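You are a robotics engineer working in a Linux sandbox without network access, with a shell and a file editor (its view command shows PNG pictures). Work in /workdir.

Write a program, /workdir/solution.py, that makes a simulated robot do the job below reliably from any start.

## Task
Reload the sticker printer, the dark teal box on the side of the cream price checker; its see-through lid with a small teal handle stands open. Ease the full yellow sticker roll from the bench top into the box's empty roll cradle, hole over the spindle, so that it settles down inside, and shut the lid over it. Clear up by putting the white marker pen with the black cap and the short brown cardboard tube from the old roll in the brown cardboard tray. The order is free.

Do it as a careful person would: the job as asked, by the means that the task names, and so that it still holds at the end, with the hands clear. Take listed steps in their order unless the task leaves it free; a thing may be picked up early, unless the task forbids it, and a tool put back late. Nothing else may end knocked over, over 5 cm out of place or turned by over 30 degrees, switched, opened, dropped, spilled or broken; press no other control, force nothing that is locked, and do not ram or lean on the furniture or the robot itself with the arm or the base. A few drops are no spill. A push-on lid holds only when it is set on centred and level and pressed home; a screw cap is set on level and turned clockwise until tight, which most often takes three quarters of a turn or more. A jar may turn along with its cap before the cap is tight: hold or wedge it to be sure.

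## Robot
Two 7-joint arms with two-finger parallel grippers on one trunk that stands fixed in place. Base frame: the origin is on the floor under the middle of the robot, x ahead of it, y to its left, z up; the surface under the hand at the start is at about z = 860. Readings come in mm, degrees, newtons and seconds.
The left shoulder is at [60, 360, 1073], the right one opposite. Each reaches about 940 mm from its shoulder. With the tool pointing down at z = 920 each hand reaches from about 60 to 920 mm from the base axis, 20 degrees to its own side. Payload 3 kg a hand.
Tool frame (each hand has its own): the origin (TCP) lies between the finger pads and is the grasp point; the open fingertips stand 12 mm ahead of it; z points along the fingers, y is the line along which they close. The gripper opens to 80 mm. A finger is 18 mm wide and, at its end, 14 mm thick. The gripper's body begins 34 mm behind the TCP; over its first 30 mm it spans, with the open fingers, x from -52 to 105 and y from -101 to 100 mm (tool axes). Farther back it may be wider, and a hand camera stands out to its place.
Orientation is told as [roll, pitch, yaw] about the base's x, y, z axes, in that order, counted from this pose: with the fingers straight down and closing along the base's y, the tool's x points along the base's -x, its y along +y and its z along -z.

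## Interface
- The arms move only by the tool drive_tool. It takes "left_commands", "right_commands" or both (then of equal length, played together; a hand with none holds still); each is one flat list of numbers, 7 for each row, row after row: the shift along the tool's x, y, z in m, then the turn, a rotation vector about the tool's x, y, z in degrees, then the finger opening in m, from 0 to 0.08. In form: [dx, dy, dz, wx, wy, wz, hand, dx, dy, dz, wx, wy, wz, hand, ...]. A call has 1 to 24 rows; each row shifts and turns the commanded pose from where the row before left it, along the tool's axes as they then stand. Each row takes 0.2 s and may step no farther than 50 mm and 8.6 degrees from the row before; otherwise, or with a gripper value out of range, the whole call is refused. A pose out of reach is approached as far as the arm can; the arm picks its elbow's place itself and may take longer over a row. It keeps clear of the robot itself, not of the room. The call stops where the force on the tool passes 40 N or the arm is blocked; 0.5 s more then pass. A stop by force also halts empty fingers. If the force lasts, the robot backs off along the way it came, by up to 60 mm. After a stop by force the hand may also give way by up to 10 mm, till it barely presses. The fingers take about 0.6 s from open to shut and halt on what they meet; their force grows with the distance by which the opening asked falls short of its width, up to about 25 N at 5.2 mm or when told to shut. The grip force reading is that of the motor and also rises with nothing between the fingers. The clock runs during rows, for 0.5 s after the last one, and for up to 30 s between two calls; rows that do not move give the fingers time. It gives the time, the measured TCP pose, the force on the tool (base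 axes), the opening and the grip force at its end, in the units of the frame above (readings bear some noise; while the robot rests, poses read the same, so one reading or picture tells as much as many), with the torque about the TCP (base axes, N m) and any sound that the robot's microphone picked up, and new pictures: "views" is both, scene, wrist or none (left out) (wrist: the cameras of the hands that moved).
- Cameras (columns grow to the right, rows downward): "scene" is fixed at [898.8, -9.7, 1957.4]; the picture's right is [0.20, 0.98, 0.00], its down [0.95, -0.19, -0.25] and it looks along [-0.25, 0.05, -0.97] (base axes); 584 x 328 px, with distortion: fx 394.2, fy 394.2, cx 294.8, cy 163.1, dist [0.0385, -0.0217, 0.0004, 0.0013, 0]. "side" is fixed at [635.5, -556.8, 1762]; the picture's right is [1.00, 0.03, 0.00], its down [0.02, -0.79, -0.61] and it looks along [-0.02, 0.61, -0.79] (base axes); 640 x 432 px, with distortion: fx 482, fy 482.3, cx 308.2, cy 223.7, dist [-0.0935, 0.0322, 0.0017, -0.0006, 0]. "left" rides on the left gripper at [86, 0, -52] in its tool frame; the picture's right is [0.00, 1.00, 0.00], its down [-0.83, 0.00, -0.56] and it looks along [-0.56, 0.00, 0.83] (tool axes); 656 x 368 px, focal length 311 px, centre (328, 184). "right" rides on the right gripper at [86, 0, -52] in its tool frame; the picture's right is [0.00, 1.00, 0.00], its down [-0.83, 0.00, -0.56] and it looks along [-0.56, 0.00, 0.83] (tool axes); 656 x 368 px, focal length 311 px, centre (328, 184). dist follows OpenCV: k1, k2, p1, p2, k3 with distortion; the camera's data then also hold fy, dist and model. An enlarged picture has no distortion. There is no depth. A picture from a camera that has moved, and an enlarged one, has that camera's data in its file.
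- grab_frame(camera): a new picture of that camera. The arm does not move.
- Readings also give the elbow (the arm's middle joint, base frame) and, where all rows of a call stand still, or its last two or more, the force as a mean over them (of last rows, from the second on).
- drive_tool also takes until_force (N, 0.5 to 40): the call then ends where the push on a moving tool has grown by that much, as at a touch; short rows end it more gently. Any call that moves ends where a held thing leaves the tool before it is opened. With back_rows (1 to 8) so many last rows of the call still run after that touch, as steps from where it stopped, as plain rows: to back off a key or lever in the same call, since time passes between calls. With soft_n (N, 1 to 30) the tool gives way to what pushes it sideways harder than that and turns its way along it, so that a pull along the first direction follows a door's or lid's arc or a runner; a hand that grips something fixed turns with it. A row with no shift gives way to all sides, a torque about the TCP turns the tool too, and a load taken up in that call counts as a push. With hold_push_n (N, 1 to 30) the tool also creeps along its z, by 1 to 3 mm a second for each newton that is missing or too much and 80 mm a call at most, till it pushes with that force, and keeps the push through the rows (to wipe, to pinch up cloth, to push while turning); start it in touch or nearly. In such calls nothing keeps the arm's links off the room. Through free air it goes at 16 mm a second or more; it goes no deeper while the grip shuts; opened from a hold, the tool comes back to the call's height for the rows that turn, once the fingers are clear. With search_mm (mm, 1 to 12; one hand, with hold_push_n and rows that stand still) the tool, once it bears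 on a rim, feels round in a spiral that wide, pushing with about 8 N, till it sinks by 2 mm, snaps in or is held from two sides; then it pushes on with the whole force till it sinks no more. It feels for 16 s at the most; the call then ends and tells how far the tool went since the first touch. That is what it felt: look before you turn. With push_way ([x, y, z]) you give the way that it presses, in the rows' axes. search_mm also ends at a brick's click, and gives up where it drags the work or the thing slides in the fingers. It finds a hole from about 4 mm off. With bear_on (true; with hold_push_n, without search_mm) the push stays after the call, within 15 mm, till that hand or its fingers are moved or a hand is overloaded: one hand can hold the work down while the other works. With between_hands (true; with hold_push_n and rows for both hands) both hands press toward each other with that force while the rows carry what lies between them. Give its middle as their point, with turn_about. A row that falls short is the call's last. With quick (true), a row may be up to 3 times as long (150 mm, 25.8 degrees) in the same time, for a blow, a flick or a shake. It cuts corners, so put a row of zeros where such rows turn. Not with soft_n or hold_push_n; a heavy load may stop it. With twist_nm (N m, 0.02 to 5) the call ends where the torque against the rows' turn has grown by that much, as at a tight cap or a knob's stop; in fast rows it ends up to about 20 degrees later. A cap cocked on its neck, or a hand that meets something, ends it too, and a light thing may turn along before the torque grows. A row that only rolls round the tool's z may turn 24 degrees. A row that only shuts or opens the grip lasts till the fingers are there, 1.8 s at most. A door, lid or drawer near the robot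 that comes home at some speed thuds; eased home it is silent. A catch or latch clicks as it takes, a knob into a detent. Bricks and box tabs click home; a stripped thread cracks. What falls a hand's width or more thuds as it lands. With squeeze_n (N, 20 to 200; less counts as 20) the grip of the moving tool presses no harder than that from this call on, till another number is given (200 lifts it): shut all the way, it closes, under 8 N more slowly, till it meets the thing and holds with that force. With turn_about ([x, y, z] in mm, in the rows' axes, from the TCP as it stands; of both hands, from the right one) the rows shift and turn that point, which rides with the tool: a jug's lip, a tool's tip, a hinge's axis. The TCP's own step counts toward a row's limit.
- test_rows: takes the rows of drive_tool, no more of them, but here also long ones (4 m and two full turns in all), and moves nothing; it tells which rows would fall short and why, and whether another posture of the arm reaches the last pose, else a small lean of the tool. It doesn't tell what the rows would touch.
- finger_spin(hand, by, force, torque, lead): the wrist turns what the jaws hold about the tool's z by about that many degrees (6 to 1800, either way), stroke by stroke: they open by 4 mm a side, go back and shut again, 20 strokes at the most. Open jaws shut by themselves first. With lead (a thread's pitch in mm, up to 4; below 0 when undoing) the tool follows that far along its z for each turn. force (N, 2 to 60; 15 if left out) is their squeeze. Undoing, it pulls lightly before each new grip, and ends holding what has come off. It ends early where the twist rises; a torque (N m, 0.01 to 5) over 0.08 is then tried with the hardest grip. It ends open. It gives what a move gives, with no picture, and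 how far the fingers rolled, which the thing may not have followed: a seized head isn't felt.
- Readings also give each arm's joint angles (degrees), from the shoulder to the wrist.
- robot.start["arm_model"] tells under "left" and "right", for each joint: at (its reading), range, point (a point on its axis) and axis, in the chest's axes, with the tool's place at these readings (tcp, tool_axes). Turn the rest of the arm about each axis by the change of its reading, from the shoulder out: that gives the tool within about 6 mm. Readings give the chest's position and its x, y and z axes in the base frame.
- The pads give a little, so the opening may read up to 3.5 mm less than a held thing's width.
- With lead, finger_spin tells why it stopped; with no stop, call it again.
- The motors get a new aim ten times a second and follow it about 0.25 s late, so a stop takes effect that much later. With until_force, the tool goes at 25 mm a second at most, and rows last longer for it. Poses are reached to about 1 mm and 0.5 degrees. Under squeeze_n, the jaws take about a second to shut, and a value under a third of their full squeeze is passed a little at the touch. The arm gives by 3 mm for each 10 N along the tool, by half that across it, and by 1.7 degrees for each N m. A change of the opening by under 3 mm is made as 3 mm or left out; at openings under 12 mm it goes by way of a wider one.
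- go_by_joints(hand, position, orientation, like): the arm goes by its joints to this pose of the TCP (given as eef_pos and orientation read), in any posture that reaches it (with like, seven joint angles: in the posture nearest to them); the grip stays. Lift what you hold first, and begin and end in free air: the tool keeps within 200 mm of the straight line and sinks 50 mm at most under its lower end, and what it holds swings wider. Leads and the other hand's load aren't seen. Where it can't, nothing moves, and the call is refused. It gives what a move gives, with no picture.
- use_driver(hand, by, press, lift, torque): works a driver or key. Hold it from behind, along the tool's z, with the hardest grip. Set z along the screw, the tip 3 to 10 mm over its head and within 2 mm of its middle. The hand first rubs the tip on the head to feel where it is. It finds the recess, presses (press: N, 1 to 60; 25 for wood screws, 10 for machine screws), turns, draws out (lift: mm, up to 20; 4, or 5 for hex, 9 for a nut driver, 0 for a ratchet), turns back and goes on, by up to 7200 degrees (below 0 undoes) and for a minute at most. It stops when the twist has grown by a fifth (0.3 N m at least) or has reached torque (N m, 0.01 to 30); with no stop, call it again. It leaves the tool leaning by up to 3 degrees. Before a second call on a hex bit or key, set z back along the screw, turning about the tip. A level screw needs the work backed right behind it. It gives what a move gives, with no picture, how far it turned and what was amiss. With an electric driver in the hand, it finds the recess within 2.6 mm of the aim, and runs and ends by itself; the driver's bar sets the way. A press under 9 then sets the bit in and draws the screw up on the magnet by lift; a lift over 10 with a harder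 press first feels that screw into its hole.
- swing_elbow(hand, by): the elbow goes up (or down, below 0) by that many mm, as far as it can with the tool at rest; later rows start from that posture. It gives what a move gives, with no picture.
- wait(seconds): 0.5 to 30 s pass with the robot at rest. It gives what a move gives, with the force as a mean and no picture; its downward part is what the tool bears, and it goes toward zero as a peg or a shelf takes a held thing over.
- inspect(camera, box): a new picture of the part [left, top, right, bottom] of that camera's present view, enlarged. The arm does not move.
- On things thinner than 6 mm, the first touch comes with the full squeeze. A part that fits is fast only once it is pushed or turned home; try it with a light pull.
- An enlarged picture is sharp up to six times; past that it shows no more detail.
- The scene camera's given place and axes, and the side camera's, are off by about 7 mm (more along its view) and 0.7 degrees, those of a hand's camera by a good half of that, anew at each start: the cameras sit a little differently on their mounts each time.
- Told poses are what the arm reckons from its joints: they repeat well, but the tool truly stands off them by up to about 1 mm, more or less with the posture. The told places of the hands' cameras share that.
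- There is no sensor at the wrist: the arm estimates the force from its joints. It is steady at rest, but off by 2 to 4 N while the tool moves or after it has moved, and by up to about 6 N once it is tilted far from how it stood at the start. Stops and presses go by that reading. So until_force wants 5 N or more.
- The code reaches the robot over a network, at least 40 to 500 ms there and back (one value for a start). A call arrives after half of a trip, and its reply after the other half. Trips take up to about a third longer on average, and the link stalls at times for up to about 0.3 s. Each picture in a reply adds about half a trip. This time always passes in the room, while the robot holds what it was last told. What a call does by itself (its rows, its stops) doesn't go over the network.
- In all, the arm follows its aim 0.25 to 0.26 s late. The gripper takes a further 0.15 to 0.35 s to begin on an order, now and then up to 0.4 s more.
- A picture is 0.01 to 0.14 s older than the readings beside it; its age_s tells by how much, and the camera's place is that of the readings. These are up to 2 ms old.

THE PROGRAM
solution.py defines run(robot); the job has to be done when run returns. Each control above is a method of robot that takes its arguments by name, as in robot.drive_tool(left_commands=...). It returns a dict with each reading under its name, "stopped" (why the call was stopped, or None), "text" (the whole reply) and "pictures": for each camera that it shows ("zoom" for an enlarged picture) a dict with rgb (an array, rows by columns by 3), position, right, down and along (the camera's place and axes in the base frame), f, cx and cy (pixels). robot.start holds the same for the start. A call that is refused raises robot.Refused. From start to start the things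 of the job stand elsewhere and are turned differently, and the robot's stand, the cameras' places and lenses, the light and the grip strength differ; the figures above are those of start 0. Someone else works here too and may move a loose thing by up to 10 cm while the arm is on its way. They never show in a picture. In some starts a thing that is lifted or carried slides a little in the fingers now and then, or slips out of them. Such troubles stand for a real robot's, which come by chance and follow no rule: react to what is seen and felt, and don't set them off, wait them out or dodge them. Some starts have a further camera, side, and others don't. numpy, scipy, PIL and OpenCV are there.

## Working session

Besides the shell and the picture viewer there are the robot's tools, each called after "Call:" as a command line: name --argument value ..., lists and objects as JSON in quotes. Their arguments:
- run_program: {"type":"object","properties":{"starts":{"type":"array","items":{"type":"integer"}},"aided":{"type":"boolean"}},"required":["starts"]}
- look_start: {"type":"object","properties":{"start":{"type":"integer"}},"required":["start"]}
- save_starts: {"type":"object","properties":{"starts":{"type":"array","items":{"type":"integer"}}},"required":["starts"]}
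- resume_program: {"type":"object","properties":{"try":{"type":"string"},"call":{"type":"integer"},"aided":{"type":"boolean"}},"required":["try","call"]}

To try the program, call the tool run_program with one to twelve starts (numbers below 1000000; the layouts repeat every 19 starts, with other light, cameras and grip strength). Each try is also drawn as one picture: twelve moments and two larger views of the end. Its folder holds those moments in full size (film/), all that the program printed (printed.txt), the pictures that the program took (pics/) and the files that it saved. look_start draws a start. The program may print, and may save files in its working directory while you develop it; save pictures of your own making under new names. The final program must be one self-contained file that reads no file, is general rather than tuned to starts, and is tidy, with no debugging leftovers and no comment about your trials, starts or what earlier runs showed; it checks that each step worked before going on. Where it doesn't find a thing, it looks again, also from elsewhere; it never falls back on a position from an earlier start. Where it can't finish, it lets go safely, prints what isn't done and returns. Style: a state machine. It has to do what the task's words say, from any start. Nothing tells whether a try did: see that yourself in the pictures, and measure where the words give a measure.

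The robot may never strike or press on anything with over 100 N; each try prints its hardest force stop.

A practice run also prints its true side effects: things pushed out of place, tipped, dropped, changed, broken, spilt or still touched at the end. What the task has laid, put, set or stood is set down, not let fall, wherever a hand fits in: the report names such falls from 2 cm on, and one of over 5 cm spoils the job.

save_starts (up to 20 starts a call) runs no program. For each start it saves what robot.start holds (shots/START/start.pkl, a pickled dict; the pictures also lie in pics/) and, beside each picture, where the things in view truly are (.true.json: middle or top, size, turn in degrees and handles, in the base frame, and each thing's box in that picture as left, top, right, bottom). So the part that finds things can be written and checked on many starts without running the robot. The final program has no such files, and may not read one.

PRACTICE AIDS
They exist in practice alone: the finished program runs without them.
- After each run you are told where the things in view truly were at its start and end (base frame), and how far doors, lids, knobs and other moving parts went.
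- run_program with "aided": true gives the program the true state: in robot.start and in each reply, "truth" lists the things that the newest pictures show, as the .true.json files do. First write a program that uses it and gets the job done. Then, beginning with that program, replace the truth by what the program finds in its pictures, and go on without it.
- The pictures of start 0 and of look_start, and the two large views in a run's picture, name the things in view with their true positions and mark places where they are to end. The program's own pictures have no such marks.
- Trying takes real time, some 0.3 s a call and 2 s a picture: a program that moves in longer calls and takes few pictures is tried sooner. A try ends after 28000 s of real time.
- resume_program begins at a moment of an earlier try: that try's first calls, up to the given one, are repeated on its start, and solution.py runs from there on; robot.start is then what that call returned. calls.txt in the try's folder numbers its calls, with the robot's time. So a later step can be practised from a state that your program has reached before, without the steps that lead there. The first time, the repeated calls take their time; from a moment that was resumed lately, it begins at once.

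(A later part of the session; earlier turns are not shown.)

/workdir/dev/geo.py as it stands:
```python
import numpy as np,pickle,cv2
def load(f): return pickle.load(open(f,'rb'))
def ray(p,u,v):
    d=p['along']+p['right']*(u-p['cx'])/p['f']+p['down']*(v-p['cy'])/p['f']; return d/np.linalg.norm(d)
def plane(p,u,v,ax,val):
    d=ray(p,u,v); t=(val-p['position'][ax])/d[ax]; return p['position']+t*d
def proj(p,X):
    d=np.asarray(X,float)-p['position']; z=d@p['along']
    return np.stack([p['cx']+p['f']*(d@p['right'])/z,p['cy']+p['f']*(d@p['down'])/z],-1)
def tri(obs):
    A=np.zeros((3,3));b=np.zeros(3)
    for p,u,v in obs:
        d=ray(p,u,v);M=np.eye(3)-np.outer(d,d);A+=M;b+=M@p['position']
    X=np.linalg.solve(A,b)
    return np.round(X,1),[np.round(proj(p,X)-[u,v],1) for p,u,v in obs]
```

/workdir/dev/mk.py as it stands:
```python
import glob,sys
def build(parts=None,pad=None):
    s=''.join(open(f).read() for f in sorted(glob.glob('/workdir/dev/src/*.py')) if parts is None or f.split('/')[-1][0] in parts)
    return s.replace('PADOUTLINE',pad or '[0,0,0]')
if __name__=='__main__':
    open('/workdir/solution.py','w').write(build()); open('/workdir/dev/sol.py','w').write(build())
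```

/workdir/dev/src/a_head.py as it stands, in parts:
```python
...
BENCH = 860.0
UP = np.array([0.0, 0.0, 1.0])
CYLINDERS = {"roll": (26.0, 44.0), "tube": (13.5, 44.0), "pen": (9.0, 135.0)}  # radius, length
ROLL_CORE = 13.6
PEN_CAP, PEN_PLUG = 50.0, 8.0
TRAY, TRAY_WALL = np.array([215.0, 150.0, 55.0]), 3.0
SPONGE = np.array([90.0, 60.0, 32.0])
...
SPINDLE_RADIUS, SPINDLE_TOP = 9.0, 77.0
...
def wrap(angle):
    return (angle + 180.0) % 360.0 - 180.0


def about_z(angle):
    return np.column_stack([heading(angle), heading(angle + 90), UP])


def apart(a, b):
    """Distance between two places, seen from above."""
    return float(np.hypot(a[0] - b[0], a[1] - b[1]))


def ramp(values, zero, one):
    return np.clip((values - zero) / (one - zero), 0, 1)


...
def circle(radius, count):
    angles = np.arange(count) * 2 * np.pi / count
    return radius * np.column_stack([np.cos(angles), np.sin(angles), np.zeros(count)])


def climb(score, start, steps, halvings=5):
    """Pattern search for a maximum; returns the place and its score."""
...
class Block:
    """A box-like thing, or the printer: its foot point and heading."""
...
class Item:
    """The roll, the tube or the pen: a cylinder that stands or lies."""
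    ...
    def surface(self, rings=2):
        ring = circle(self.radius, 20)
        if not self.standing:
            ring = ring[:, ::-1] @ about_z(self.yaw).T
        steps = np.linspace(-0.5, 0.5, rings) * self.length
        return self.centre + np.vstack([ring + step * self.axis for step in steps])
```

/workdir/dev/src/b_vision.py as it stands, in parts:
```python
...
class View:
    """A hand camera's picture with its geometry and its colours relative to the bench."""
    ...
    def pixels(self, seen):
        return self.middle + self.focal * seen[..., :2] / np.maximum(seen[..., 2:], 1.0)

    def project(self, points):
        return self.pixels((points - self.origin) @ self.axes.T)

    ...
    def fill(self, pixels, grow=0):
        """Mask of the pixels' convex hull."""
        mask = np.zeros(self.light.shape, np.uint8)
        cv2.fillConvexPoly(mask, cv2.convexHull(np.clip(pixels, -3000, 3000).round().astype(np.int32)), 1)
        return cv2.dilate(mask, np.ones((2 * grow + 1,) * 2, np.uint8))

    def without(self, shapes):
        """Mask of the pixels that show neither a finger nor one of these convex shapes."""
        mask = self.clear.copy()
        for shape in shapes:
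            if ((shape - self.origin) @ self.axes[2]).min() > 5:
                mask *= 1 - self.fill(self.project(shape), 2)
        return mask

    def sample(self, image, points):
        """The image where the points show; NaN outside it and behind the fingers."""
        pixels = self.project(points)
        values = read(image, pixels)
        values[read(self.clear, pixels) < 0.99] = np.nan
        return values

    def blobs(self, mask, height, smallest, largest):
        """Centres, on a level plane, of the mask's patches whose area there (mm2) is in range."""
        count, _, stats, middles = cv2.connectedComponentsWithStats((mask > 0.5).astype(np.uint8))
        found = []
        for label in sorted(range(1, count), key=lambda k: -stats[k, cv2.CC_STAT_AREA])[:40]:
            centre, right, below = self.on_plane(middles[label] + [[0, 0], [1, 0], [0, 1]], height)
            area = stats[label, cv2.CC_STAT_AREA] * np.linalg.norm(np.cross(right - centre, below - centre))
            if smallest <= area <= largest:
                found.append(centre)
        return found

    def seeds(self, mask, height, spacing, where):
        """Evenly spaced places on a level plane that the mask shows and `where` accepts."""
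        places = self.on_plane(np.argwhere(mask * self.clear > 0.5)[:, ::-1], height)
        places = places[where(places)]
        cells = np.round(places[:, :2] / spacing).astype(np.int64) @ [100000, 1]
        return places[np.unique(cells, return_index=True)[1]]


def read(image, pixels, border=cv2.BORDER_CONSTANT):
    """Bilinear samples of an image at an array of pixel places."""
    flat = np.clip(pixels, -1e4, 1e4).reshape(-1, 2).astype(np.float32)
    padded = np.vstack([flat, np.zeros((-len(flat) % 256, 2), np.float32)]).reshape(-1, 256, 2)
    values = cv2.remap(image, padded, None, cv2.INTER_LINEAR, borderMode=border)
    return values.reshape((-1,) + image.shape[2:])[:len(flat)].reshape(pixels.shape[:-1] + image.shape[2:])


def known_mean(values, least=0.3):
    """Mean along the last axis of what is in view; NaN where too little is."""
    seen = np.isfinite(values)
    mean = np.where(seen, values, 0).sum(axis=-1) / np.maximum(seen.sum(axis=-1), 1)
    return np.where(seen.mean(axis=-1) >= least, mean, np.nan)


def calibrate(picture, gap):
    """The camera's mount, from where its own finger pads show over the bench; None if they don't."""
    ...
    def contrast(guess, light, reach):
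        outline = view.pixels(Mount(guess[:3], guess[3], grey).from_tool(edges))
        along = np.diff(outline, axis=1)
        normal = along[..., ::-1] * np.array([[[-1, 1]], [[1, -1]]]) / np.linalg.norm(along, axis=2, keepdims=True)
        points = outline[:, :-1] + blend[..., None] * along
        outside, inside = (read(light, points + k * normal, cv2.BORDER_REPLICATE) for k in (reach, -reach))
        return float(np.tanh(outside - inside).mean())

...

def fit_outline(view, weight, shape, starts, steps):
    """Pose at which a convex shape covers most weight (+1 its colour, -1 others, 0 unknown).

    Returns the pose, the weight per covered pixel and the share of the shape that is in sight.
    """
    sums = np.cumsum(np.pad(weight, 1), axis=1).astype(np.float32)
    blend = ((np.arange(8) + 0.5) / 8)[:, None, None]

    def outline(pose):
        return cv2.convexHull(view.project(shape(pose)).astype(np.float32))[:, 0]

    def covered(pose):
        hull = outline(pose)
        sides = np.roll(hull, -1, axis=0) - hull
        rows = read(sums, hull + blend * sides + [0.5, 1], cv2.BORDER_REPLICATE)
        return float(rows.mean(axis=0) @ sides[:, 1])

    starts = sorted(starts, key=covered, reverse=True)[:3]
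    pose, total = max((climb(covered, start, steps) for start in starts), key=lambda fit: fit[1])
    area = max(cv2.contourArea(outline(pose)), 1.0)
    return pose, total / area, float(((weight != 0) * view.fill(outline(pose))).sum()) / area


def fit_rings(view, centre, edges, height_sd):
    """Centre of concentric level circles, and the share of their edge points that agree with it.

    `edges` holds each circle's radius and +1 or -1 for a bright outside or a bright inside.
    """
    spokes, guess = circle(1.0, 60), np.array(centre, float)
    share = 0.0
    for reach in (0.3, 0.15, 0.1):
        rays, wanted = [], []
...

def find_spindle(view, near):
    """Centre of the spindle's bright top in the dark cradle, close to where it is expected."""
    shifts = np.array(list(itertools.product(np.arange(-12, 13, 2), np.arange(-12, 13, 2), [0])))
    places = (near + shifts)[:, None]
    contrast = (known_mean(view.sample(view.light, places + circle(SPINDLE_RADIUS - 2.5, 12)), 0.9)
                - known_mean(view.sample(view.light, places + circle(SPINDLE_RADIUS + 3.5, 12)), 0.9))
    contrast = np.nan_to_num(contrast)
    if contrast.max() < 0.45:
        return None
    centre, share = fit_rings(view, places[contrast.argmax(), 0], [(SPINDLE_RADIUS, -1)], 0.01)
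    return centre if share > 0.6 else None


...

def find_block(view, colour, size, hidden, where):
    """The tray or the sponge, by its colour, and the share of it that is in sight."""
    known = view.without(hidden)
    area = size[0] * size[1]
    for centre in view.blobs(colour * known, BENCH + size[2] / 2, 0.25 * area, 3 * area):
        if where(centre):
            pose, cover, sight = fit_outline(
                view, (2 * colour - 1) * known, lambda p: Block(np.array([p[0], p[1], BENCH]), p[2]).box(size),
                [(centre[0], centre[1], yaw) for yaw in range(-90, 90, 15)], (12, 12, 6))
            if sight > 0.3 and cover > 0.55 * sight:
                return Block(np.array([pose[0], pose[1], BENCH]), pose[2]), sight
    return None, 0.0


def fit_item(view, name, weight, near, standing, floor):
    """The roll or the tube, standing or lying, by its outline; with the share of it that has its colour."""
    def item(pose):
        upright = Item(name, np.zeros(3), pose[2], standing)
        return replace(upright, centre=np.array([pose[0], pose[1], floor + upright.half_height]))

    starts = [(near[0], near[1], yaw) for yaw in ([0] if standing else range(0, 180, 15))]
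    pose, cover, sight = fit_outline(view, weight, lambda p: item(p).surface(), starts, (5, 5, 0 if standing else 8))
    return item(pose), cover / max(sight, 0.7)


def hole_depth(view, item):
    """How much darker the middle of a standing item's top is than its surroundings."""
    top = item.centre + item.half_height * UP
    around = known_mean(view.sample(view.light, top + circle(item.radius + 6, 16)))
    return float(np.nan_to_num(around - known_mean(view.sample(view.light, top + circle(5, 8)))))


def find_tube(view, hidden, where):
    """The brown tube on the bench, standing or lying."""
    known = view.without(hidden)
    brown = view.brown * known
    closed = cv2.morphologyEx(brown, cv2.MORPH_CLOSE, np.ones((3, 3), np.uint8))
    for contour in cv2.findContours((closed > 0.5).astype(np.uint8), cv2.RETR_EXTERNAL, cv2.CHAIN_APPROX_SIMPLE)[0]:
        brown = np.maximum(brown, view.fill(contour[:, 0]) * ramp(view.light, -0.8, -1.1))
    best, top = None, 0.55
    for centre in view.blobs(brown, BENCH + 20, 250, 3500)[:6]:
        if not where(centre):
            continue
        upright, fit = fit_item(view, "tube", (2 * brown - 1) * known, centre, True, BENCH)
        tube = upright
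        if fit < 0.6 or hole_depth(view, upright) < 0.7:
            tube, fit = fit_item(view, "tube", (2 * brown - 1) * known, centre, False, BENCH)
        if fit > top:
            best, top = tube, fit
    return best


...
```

View /workdir/dev/m1.png

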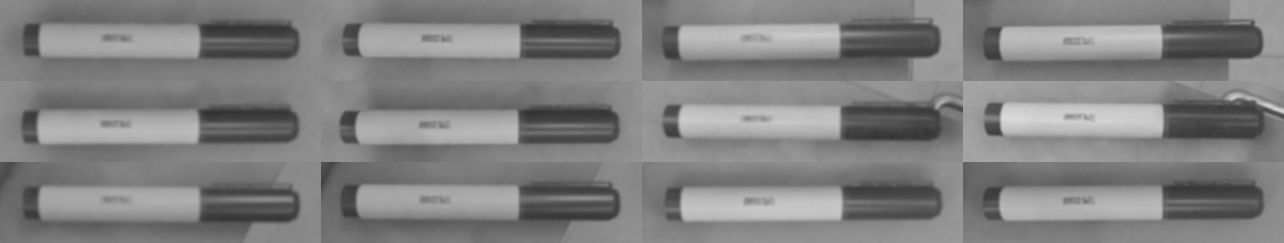

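```bash
cd /workdir/dev; python3 - <<'E'
s=open('src/a_head.py').read()
s=s.replace("PEN_CAP, PEN_PLUG = 50.0, 8.0","PEN_CAP, PEN_PLUG = 48.7, 8.2")
open('src/a_head.py','w').write(s)
s=open('src/b_vision.py').read()
s=s.replace('''    def blobs(self''','''    def shows(self, points, known):
        """Share of the points that fall on the mask of usable pixels."""
        return float(read(known, self.project(points)).mean())

    def blobs(self''')
old=s[s.index('def fit_outline('):s.index('def fit_rings(')]
new='''def fit_outline(view, weight, shape, starts, steps, tether=0.0):
    """Pose at which a convex shape covers most weight (+1 its colour, -1 others, 0 unknown).

    The tether holds it to the first start.  Returns the pose, the weight per covered pixel
    and the share of the shape that is in sight.
    """
    sums = np.cumsum(np.pad(weight, 1), axis=1).astype(np.float32)
    blend = ((np.arange(24) + 0.5) / 24)[:, None, None]

    def outline(pose):
        return cv2.convexHull(view.project(shape(pose)).astype(np.float32))[:, 0]

    def covered(pose):
        hull = outline(pose)
        sides = np.roll(hull, -1, axis=0) - hull
        rows = read(sums, hull + blend * sides + [0.5, 1], cv2.BORDER_REPLICATE)
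        return float(rows.mean(axis=0) @ sides[:, 1] - tether * np.abs(np.subtract(pose, starts[0])).sum())

    fits = [climb(covered, start, steps) for start in sorted(starts, key=covered, reverse=True)[:3]]
    pose, total = max(fits, key=lambda fit: fit[1])
    area = max(cv2.contourArea(outline(pose)), 1.0)
    return pose, total / area, float(((weight != 0) * view.fill(outline(pose))).sum()) / area


'''
s=s.replace(old,new)
old=s[s.index('def find_block('):s.index('def fit_item(')]
new='''def block_at(pose):
    return Block(np.array([pose[0], pose[1], BENCH]), pose[2])


def find_block(view, colour, size, where):
    """The tray or the sponge, by its colour, where the whole of it shows."""
    area = size[0] * size[1]
    for centre in view.blobs(colour * view.clear, BENCH + size[2] / 2, 0.7 * area, 3 * area):
        if where(centre):
            starts = [(centre[0], centre[1], yaw) for yaw in range(-90, 90, 15)]
            pose, cover, sight = fit_outline(view, (2 * colour - 1) * view.clear, lambda p: block_at(p).box(size),
                                             starts, (12, 12, 6))
            if sight > 0.9 and cover > 0.55 and in_picture(view, block_at(pose).box(size)):
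                return block_at(pose)
    return None


def in_picture(view, points):
    return view.shows(points, np.ones_like(view.clear)) > 0.99


def follow_tray(view, tray, hidden):
    """The tray's place checked against the part of it that shows; None if it has been moved."""
    known = view.without(hidden)
    box = tray.box(TRAY)
    if ((box - view.origin) @ view.axes[2]).min() < 20 or (known * view.fill(view.project(box))).mean() < 0.03:
        return tray
    pose, cover, sight = fit_outline(view, (2 * view.brown - 1) * known, lambda p: block_at(p).box(TRAY),
                                     [(tray.foot[0], tray.foot[1], tray.yaw)], (4, 4, 1), tether=60.0)
    stayed = apart(pose, tray.foot) < 8 and abs(pose[2] - tray.yaw) < 4 and cover > 0.5 * sight
    return block_at(pose) if stayed else None


'''
s=s.replace(old,new)
old=s[s.index('def find_tube('):]
new='''def find_tube(view, known, where):
    """The brown tube on the bench, standing or lying."""
    brown = view.brown * known
    closed = cv2.morphologyEx(brown, cv2.MORPH_CLOSE, np.ones((3, 3), np.uint8))
    for contour in cv2.findContours((closed > 0.5).astype(np.uint8), cv2.RETR_EXTERNAL, cv2.CHAIN_APPROX_SIMPLE)[0]:
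        brown = np.maximum(brown, view.fill(contour[:, 0]) * ramp(view.light, -0.8, -1.1) * known)
    best, top = None, 0.55
    for centre in view.blobs(brown, BENCH + 20, 250, 3500)[:6]:
        if not where(centre):
            continue
        tube, fit = fit_item(view, "tube", (2 * brown - 1) * known, centre, True)
        if fit < 0.5 or hole_depth(view, tube) < 0.7:
            tube, fit = fit_item(view, "tube", (2 * brown - 1) * known, centre, False)
        if fit > top:
            best, top = tube, fit
    return best


def find_roll_top(view, height, where, height_sd=0.01):
    """Centre of the standing roll's top, a white ring round a brown hole, at about this height."""
    places = view.seeds((view.light < -0.25) | (view.brown > 0.5), height, 2.5, where)[:, None]
    if not len(places):
        return None
    blue = view.light + view.blue
    ring = view.sample(blue, places + circle(20, 16))
    inward = np.sort(np.nan_to_num(ring - view.sample(blue, places + circle(9, 16)), nan=9.0), axis=1)[:, 1]
    outward = known_mean(np.minimum(ring - view.sample(blue, places + circle(31, 16)), 0.4))
    tint = known_mean(np.abs(view.sample(view.blue, places + circle(20, 16))))
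    core = known_mean(view.sample(view.brown, places + circle(12, 16)))
    likely = (inward > 0.25) & (outward > 0.12) & (tint < 0.15) & (core > 0.3)
    if not likely.any():
        return None
    best = np.where(likely, np.minimum(inward, 0.8) + outward + core, 0).argmax()
    centre, share = fit_rings(view, places[best, 0], [(ROLL_CORE, 1), (CYLINDERS["roll"][0], -1)], height_sd)
    return centre if share > 0.7 else None


def find_roll(view, known, where):
    """The yellow roll on the bench, standing or lying."""
    length = CYLINDERS["roll"][1]
    top = find_roll_top(view, BENCH + length, where)
    if top is not None:
        return Item("roll", top - length / 2 * UP, standing=True)
    yellow = view.yellow * known
    for centre in view.blobs(yellow, BENCH + 26, 1200, 5000):
        if where(centre):
            end = ramp(view.light, 0.1, 0.3) * (1 - yellow)
            roll, fit = fit_item(view, "roll", (2 * yellow - 1 + 0.9 * end) * known, centre, False)
            if fit > 0.5:
                return roll
    return None


def pen_contrasts(view, centres, yaws):
    """For each pen pose, the steps in brightness between its cap, barrel and plug and what is beside them."""
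    radius, length = CYLINDERS["pen"]
    tip, neck, foot = length / 2, length / 2 - PEN_CAP, PEN_PLUG - length / 2
    axis = np.column_stack([np.cos(np.radians(yaws)), np.sin(np.radians(yaws)), 0 * yaws])
    aside = np.cross(axis, view.origin - centres)
    aside /= np.linalg.norm(aside, axis=1, keepdims=True)
    frames = np.stack([axis, aside, np.cross(aside, axis)], axis=1)

    def patch(along, across):
        local = [(a, b, np.sqrt(max(radius ** 2 - b ** 2, 0))) for a in along for b in across]
        return known_mean(view.sample(view.light, centres[:, None] + np.array(local) @ frames))

    on_cap, on_barrel = np.linspace(neck + 4, tip - 5, 5), np.linspace(foot + 4, neck - 4, 6)
    inner, outer = (3.5 - radius, radius - 3.5), (-radius - 3, radius + 3)
    cap, barrel = patch(on_cap, inner), patch(on_barrel, inner)
    return np.column_stack([
        barrel - cap,
        patch(on_cap, outer) - cap,
        barrel - patch(on_barrel, outer),
        patch((neck - 3,), inner) - patch((neck + 3,), inner),
        patch((foot + 3,), inner) - patch((foot - 3,), inner),
    ])


def fit_pen(view, pen):
    """The pen close to this pose, or None; one of its ends may be out of sight."""
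    def contrasts(pose):
        return pen_contrasts(view, np.array([[pose[0], pose[1], pen.centre[2]]]), np.array([pose[2]]))[0]

    start = (pen.centre[0], pen.centre[1], pen.yaw)
    weights = np.isfinite(contrasts(start)) * np.array([1, 1, 2, 1, 1])
    pose, _ = climb(lambda p: np.nan_to_num(contrasts(p)) @ weights, start, (3, 3, 3), 4)
    found = contrasts(pose)
    if np.isnan(found[2]) or np.isnan(found[3:]).all() or (found < PEN_CONTRASTS).any():
        return None
    return Item("pen", np.array([pose[0], pose[1], pen.centre[2]]), pose[2])


def find_pen(view, known, where, floor=BENCH):
    """The pen, by its black cap, white barrel and black plug; its yaw points to the cap."""
    radius, length = CYLINDERS["pen"]
    dark = (view.light < -0.5) & (view.brown < 0.5) & (view.green < 0.5)
    caps = view.seeds(dark * known, floor + radius, 4.0, where)
    if not len(caps):
        return None
    darker = (known_mean(view.sample(view.light, caps[:, None] + circle(20, 12)))
              - known_mean(view.sample(view.light, caps[:, None] + circle(3, 4))))
    caps = caps[np.argsort(-np.nan_to_num(darker))[:600]]
    turns = np.arange(0, 360, 5.0)
    centres = (caps[:, None] - (length - PEN_CAP) / 2 * circle(1.0, len(turns))).reshape(-1, 3)
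    yaws = np.tile(turns, len(caps))
    contrasts = np.nan_to_num(pen_contrasts(view, centres, yaws), nan=-1.0)
    score = np.minimum(contrasts, 0.8).sum(axis=1) * (contrasts > PEN_CONTRASTS / 2).all(axis=1)
    fits = (fit_pen(view, Item("pen", centres[k], yaws[k])) for k in np.argsort(-score)[:8] if score[k] > 0)
    return next((pen for pen in fits if pen is not None), None)
'''
s=s.replace(old,new)
s=s.replace("def fit_item(view, name, weight, near, standing, floor):","def fit_item(view, name, weight, near, standing, floor=BENCH):")
open('src/b_vision.py','w').write(s)
s=open('src/a_head.py').read()
s=s.replace("TRAY, TRAY_WALL =","PEN_CONTRASTS = np.array([0.6, 0.2, 0.12, 0.5, 0.5])  # least steps in brightness, see pen_contrasts\nTRAY, TRAY_WALL =")
open('src/a_head.py','w').write(s)
E
cat > t7.py <<'E'
import mk,sys,time,pickle
exec(mk.build('ab'))
from geo import load
np.set_printoptions(linewidth=200,suppress=True)
def f(x): return 'None' if x is None else str(np.round(x,1))
E={k:[] for k in('roll','tube','pen','tray','penc')}
for s in (1,2,9,10,12,18):
  p=load(f'../runs/006_start{s}/L2.pkl');m=calibrate(p,p['gap'])
  tray0=find_block(View(p,m,80),View(p,m,80).brown,TRAY,lambda P:True)
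  for hand,cal,names in(('right','Rr1','R0 R1 Rr1 Rr2'),('left','L2','L0 L1 L2 Lpen1 Lpen2 Ltube1 Ltube2')):
    p=load(f'../runs/006_start{s}/{cal}.pkl');m=calibrate(p,p['gap'])
    for n in names.split():
        p=load(f'../runs/006_start{s}/{n}.pkl');T=p['truth'];v=View(p,m,80)
        C=lambda k:np.array(T[k].get('centre',T[k].get('top')),float)
        Sp=C('sticker roll bay')
        where=lambda P:(P[...,0]>Sp[0]-190)&(P[...,0]<Sp[0]+420)&(P[...,1]>Sp[1]+100)&(P[...,1]<Sp[1]+600)
        tk='cardboard delivery tray'
        tr=follow_tray(v,tray0,[])
        if tr is None: print(s,n,'tray lost');tr=tray0
        E['tray'].append([*(tr.foot-C(tk))[:2],wrap(2*(tr.yaw-T[tk]['yaw']))/2])
        hid=[tr.box(TRAY)]
        for name,k,fn in(('roll','sticker roll',find_roll),('tube','empty roll core',find_tube),('pen','marker pen',find_pen)):
            kn=v.without(hid)
            true=Item(name,C(k),T[k]['yaw'],name!='pen');sight=v.shows(true.surface(5),kn)
            r=fn(v,kn,where)
            if r is None:
                if sight>0.8: print(s,n,name,'missed',round(sight,2))
                continue
            e=[*(r.centre-C(k))[:2],wrap(2*(r.yaw-T[k]['yaw']))/2 if name=='pen' else 0]
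            if np.hypot(*e[:2])>6 or r.standing!=true.standing: print(s,n,name,f(e),r.standing,'sight true',round(sight,2),'found',round(v.shows(r.surface(5),kn),2))
            elif n[1]!='0': E[name].append(e)
            if name=='pen':E['penc'].append(pen_contrasts(v,r.centre[None],np.array([r.yaw]))[0])
            if name=='roll':hid.append(r.surface())
for k,e in E.items(): print(k,len(e),np.nanpercentile(e,[0,10,50,90,100],axis=0).T.round(1).tolist())
E
python3 t7.py
```

```text
1 R0 tube [10.7  6.9  0. ] False sight true 0.59 found 0.53
1 L0 tube [ 9.9 -2.5  0. ] False sight true 0.66 found 0.58
2 Rr2 roll [-12.  -9.   0.] True sight true 1.0 found 1.0
2 L2 pen missed 0.8
2 Ltube2 pen [-234.8 -220.3  -63.5] False sight true 0.0 found 0.62
9 R0 roll missed 1.0
9 Rr2 tube [0.9 9.4 0. ] False sight true 0.71 found 0.79
9 L2 tube [-11.3   6.3   0. ] False sight true 0.72 found 0.49
10 Rr1 tube [-5.1 11.5  0. ] False sight true 0.78 found 0.71
10 L0 pen missed 1.0
12 R0 roll missed 1.0
12 R0 tube [ 0.5 12.5  0. ] False sight true 0.7 found 0.62
12 R1 roll missed 1.0
12 L0 roll missed 1.0
12 Ltube2 pen [-441.8 -211.8   42.6] False sight true 0.0 found 0.61
18 R0 roll missed 1.0
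18 R1 roll missed 1.0
roll 29 [[-1.2, -0.9, -0.1, 0.9, 2.0], [-2.1, -1.7, -0.3, 0.8, 1.9], [0.0, 0.0, 0.0, 0.0, 0.0]]
tube 34 [[-2.0, -1.2, -0.2, 0.7, 2.2], [-3.0, -1.3, 0.4, 1.7, 3.4], [0.0, 0.0, 0.0, 0.0, 0.0]]
pen 28 [[-1.9, -1.1, -0.0, 1.1, 2.6], [-0.0, 0.3, 1.2, 3.3, 4.8], [-10.8, -1.2, -0.2, 0.6, 1.0]]
tray 66 [[-5.1, -1.5, -0.0, 1.2, 3.1], [-3.8, -2.2, -0.7, 1.2, 6.3], [-2.4, -1.2, 0.0, 0.8, 2.0]]
penc 40 [[1.0, 1.2, 1.5, 1.6, 2.5], [0.2, 0.6, 0.9, 1.1, 1.2], [0.2, 0.4, 0.6, 0.7, 1.1], [0.6, 0.9, 1.4, 1.6, 2.4], [0.7, 0.8, 1.4, 1.6, 1.7]]
```

```bash
cd /workdir/dev; python3 - <<'E'
s=open('src/b_vision.py').read()
s=s.replace('''    """How much darker the middle of a standing item's top is than its surroundings."""''','''    """How much darker the middle of a standing item's top is than its surroundings; NaN if out of sight."""''')
s=s.replace("return float(np.nan_to_num(around - known_mean(view.sample(view.light, top + circle(5, 8)))))","return float(around - known_mean(view.sample(view.light, top + circle(5, 8)), 0.9))")
open('src/b_vision.py','w').write(s)
s=open('t7.py').read()
s=s.replace("np.hypot(*e[:2])>6 or","np.hypot(*e[:2])>(6 if n[1]=='0' else 3.5) or abs(e[2])>2.5 or")
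open('t7.py','w').write(s)
E
python3 t7.py | grep -v '\]\]'; cat > t10.py <<'E'
import mk
exec(mk.build('ab'))
from geo import load
for s,n in((9,'R0'),(12,'R0'),(12,'R1'),(18,'R1'),(12,'L0'),(1,'R1')):
    p=load(f'../runs/006_start{s}/{"Rr1" if n[0]=="R" else "L2"}.pkl');m=calibrate(p,p['gap'])
    p=load(f'../runs/006_start{s}/{n}.pkl');view=View(p,m,80)
    R=np.array(p['truth']['sticker roll']['centre'])+[0,0,22]
    c,share=fit_rings(view,R,[(ROLL_CORE, 1), (26, -1)],0.01)
    places=c[None,None]
    blue = view.light + view.blue
    ring = view.sample(blue, places + circle(20, 16))
    inward = np.sort(np.nan_to_num(ring - view.sample(blue, places + circle(9, 16)), nan=9.0), axis=1)[:, 1]
    outward = known_mean(np.minimum(ring - view.sample(blue, places + circle(31, 16)), 0.4))
    tint = known_mean(np.abs(view.sample(view.blue, places + circle(20, 16))))
    core = known_mean(view.sample(view.brown, places + circle(12, 16)))
    print(s,n,share,inward,outward,tint,core,fit_rings(view,R,[(ROLL_CORE, 1)],0.01)[1],fit_rings(view,R,[(26, -1)],0.01)[1])
E
python3 t10.py
```

```text
1 R0 tube [10.7  6.9  0. ] False sight true 0.59 found 0.53
1 Rr1 pen [-1.9  3.6  0.5] False sight true 0.95 found 0.94
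1 Rr2 pen [ -0.    4.5 -10.8] False sight true 0.73 found 0.73
1 L0 tube [ 9.9 -2.5  0. ] False sight true 0.66 found 0.58
1 Ltube1 pen [0.1 4.8 0.8] False sight true 1.0 found 1.0
2 Rr2 roll [-12.  -9.   0.] True sight true 1.0 found 1.0
2 L2 pen missed 0.8
2 Ltube2 pen [-234.8 -220.3  -63.5] False sight true 0.0 found 0.62
9 R0 roll missed 1.0
10 Rr1 tube [-1.4  3.4  0. ] True sight true 0.78 found 0.7
10 L0 pen missed 1.0
12 R0 roll missed 1.0
12 R1 roll missed 1.0
12 R1 tube [-2. -3.  0.] True sight true 1.0 found 1.0
12 L0 roll missed 1.0
12 Ltube2 pen [-441.8 -211.8   42.6] False sight true 0.0 found 0.61
18 R0 roll missed 1.0
18 R1 roll missed 1.0
9 R0 0.725 [1.669065] [0.40000001] [0.00728037] [0.30259824] 0.55 1.0
12 R0 0.6416666666666667 [1.7529094] [0.40000001] [0.08063512] [0.2494202] 0.55 0.9166666666666666
12 R1 0.5333333333333333 [2.0177343] [0.40000001] [0.08822124] [0.29807734] 0.55 1.0
18 R1 0.6333333333333333 [2.0378418] [0.3997978] [0.05559031] [0.4332118] 0.5833333333333334 1.0
12 L0 0.6333333333333333 [1.9771526] [0.40000001] [0.02536058] [0.52243304] 0.55 1.0
1 R1 0.7916666666666666 [1.9520185] [0.40000001] [0.0257163] [0.55478537] 0.5666666666666667 1.0
```

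```bash
cd /workdir/dev; python3 - <<'E'
s=open('src/b_vision.py').read()
old=s[s.index('def fit_rings('):s.index('def find_spindle(')]
new='''def fit_disc(view, centre, radius, height_sd=0.01):
    """Centre of a bright level disc from its edge, or None if the edge isn't that circle."""
    spokes, guess = circle(1.0, 72), np.array(centre, float)
    for reach in (0.3, 0.15, 0.1):
        span = radius + max(reach * radius, 2.5) * np.linspace(-1, 1, 41)
        profile = view.sample(view.rgb, guess + spokes[:, None] * span[:, None])[..., 2]
        slope = profile[:, :-4] - profile[:, 4:]
        whole = np.isfinite(slope).all(axis=1)
        if whole.sum() < 20:
            return None
        slope = np.maximum(slope[whole] - 0.7 * slope[whole].max(axis=1, keepdims=True), 0) + 1e-9
        edge = slope @ span[2:-2] / slope.sum(axis=1)
        rays = guess + spokes[whole] * edge[:, None] - view.origin

        def misses(trial):
            points = view.origin + rays * (trial[2] - view.origin[2]) / rays[:, 2:]
            return np.linalg.norm(points - trial, axis=1) - radius

        guess = least_squares(lambda trial: np.append(misses(trial), (trial[2] - centre[2]) / height_sd),
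                              guess, loss="cauchy", f_scale=0.5).x
    return guess if (np.abs(misses(guess)) < 1.3).mean() > 0.65 else None


'''
s=s.replace(old,new)
s=s.replace('''    centre, share = fit_rings(view, places[contrast.argmax(), 0], [(SPINDLE_RADIUS, -1)], 0.01)
    return centre if share > 0.6 else None''','''    return fit_disc(view, places[contrast.argmax(), 0], SPINDLE_RADIUS)''')
s=s.replace('''    centre, share = fit_rings(view, places[best, 0], [(ROLL_CORE, 1), (CYLINDERS["roll"][0], -1)], height_sd)
    return centre if share > 0.7 else None''','''    return fit_disc(view, places[best, 0], CYLINDERS["roll"][0], height_sd)''')
s=s.replace("(core > 0.3)","(core > 0.12)")
old=s[s.index('def fit_pen('):s.index('def find_pen(')]
new='''def fit_pen(view, pen):
    """The pen close to this pose, or None; one of its ends may be out of sight."""
    def moved(shifts):
        along, front, rear = shifts
        centre = pen.centre + about_z(pen.yaw) @ [along, (2 * front + rear) / 3, 0]
        return Item("pen", centre, pen.yaw + np.degrees((front - rear) / (0.6 * pen.length)))

    def contrasts(shifts):
        trial = moved(shifts)
        return pen_contrasts(view, trial.centre[None], np.array([trial.yaw]))[0]

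    weights = np.isfinite(contrasts(np.zeros(3))) * np.array([1, 1, 2, 1, 1])
    best, _ = climb(lambda shifts: np.nan_to_num(contrasts(shifts)) @ weights, np.zeros(3), (3, 4, 4), 4)
    found = contrasts(best)
    if np.isnan(found[2]) or np.isnan(found[3:]).all() or (found < PEN_CONTRASTS).any():
        return None
    return moved(best)


'''
s=s.replace(old,new)
open('src/b_vision.py','w').write(s)
s=open('src/a_head.py').read()
s=s.replace("ROLL_CORE = 13.6\n","")
open('src/a_head.py','w').write(s)
E
python3 t7.py
python3 - <<'E'
import json,glob
for s in range(19):
    T={}
    for f in glob.glob(f'/workdir/shots/{s}/**/*.true.json',recursive=True):
        d=json.load(open(f));d=d['things'] if isinstance(d,dict) else d
        for t in d:T[t['name']]=t
    print(s,[ (k[:5],*[int(x) for x in T[k].get('centre',T[k].get('top'))[:2]],int(T[k].get('yaw',0))) for k in('marker pen','empty roll core','sticker roll','cardboard delivery tray','sticker roll bay') if k in T])
E
```

```text
1 R0 tube [10.7  6.9  0. ] False sight true 0.59 found 0.53
1 R1 pen [-0.3  5.9 -0.5] False sight true 0.66 found 0.5
1 Rr1 pen [-1.9  3.7  0.6] False sight true 0.95 found 0.94
1 Rr2 pen [  0.2   4.5 -10.9] False sight true 0.73 found 0.73
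1 L0 tube [ 9.9 -2.5  0. ] False sight true 0.66 found 0.58
1 Ltube1 pen [0.  5.2 0.5] False sight true 1.0 found 1.0
2 Rr1 pen [-245.2 -170.5  -58.6] False sight true 0.19 found 0.6
2 Rr2 roll [-11.9  -8.9   0. ] True sight true 1.0 found 1.0
2 Ltube2 pen [-236.4 -224.1  -57.6] False sight true 0.0 found 0.57
9 Rr1 pen [-0.6  3.5 -0.3] False sight true 0.86 found 0.85
10 Rr1 tube [-1.4  3.4  0. ] True sight true 0.78 found 0.7
10 L0 pen missed 1.0
12 R1 tube [-2. -3.  0.] True sight true 1.0 found 1.0
12 Ltube2 pen [-439.  -212.2   44.4] False sight true 0.0 found 0.68
roll 30 [[-1.4, -0.9, -0.1, 0.8, 2.6], [-2.2, -1.9, -0.5, 0.8, 2.2], [0.0, 0.0, 0.0, 0.0, 0.0]]
tube 36 [[-1.7, -1.1, -0.3, 0.6, 2.2], [-2.1, -1.2, 0.6, 1.7, 3.4], [0.0, 0.0, 0.0, 0.0, 0.0]]
pen 24 [[-1.0, -0.7, -0.0, 1.2, 2.3], [-0.6, -0.0, 0.8, 2.9, 3.1], [-0.8, -0.6, -0.1, 0.6, 0.8]]
tray 66 [[-5.1, -1.5, -0.0, 1.2, 3.1], [-3.8, -2.2, -0.7, 1.2, 6.3], [-2.4, -1.2, 0.0, 0.8, 2.0]]
penc 42 [[1.0, 1.2, 1.5, 1.6, 2.7], [0.2, 0.5, 0.9, 1.1, 1.2], [0.1, 0.4, 0.6, 0.8, 1.1], [0.7, 0.9, 1.4, 1.6, 2.4], [0.7, 0.7, 1.4, 1.6, 1.6]]
0 [('marke', 874, 314, -33), ('empty', 677, 281, -95), ('stick', 741, 93, 124), ('cardb', 900, 150, 180), ('stick', 667, -224, 180)]
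1 [('marke', 830, 292, 8), ('empty', 811, 95, -51), ('stick', 755, 167, 139), ('cardb', 950, 150, 180), ('stick', 717, -224, 180)]
2 [('marke', 761, 293, 89), ('empty', 593, 222, -19), ('stick', 581, 139, -155), ('cardb', 900, 150, 180), ('stick', 667, -224, 180)]
3 [('marke', 954, 286, -21), ('empty', 663, 270, 42), ('stick', 738, 55, 140), ('cardb', 900, 150, 180), ('stick', 667, -224, 180)]
4 [('marke', 829, 302, 9), ('empty', 631, 253, 13), ('stick', 616, 147, 6), ('cardb', 900, 150, 180), ('stick', 667, -224, 180)]
5 [('marke', 890, 328, 177), ('empty', 728, 27, -111), ('stick', 641, 112, -29), ('cardb', 900, 150, -180), ('stick', 668, -224, -180)]
6 [('marke', 735, 228, 110), ('empty', 753, 41, -136), ('stick', 639, 179, -10), ('cardb', 900, 150, 180), ('stick', 667, -224, 180)]
7 [('marke', 755, 277, -6), ('empty', 518, 217, -150), ('stick', 586, 146, 10), ('cardb', 900, 150, 180), ('stick', 667, -224, 180)]
8 [('marke', 780, 241, -97), ('empty', 590, 120, 89), ('stick', 725, 86, -44), ('cardb', 946, 168, -172), ('stick', 667, -224, 180)]
9 [('marke', 786, 171, 7), ('empty', 747, 221, 10), ('stick', 719, -9, -88), ('cardb', 900, 50, -180), ('stick', 668, -324, -180)]
10 [('marke', 961, 272, 160), ('empty', 652, 218, 54), ('stick', 768, 16, -151), ('cardb', 950, 100, -180), ('stick', 718, -274, -180)]
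11 [('marke', 777, 244, -64), ('empty', 667, 331, 42), ('stick', 722, 111, -50), ('cardb', 976, 179, 179), ('stick', 668, -224, -180)]
12 [('marke', 914, 302, 62), ('empty', 561, 201, 30), ('stick', 701, 48, 98), ('cardb', 900, 150, -180), ('stick', 668, -224, -180)]
13 [('marke', 822, 289, -27), ('empty', 556, 128, 96), ('stick', 742, 131, 160), ('cardb', 900, 150, -180), ('stick', 668, -224, -180)]
14 [('marke', 903, 289, -23), ('empty', 770, 326, 74), ('stick', 721, 113, 28), ('cardb', 900, 150, -180), ('stick', 668, -224, -180)]
15 [('marke', 815, 294, -48), ('empty', 549, 220, -165), ('stick', 741, 141, -158), ('cardb', 900, 150, 180), ('stick', 667, -224, 180)]
16 [('marke', 863, 211, -12), ('empty', 551, 171, 117), ('stick', 575, 86, -74), ('cardb', 900, 100, -180), ('stick', 668, -274, -180)]
17 [('marke', 853, 296, -136), ('empty', 738, 225, 38), ('stick', 621, 138, -43), ('cardb', 900, 150, 180), ('stick', 667, -224, 180)]
18 [('marke', 944, 317, -6), ('empty', 844, 323, 19), ('stick', 686, 178, -128), ('cardb', 900, 150, 180), ('stick', 667, -224, 180)]
```

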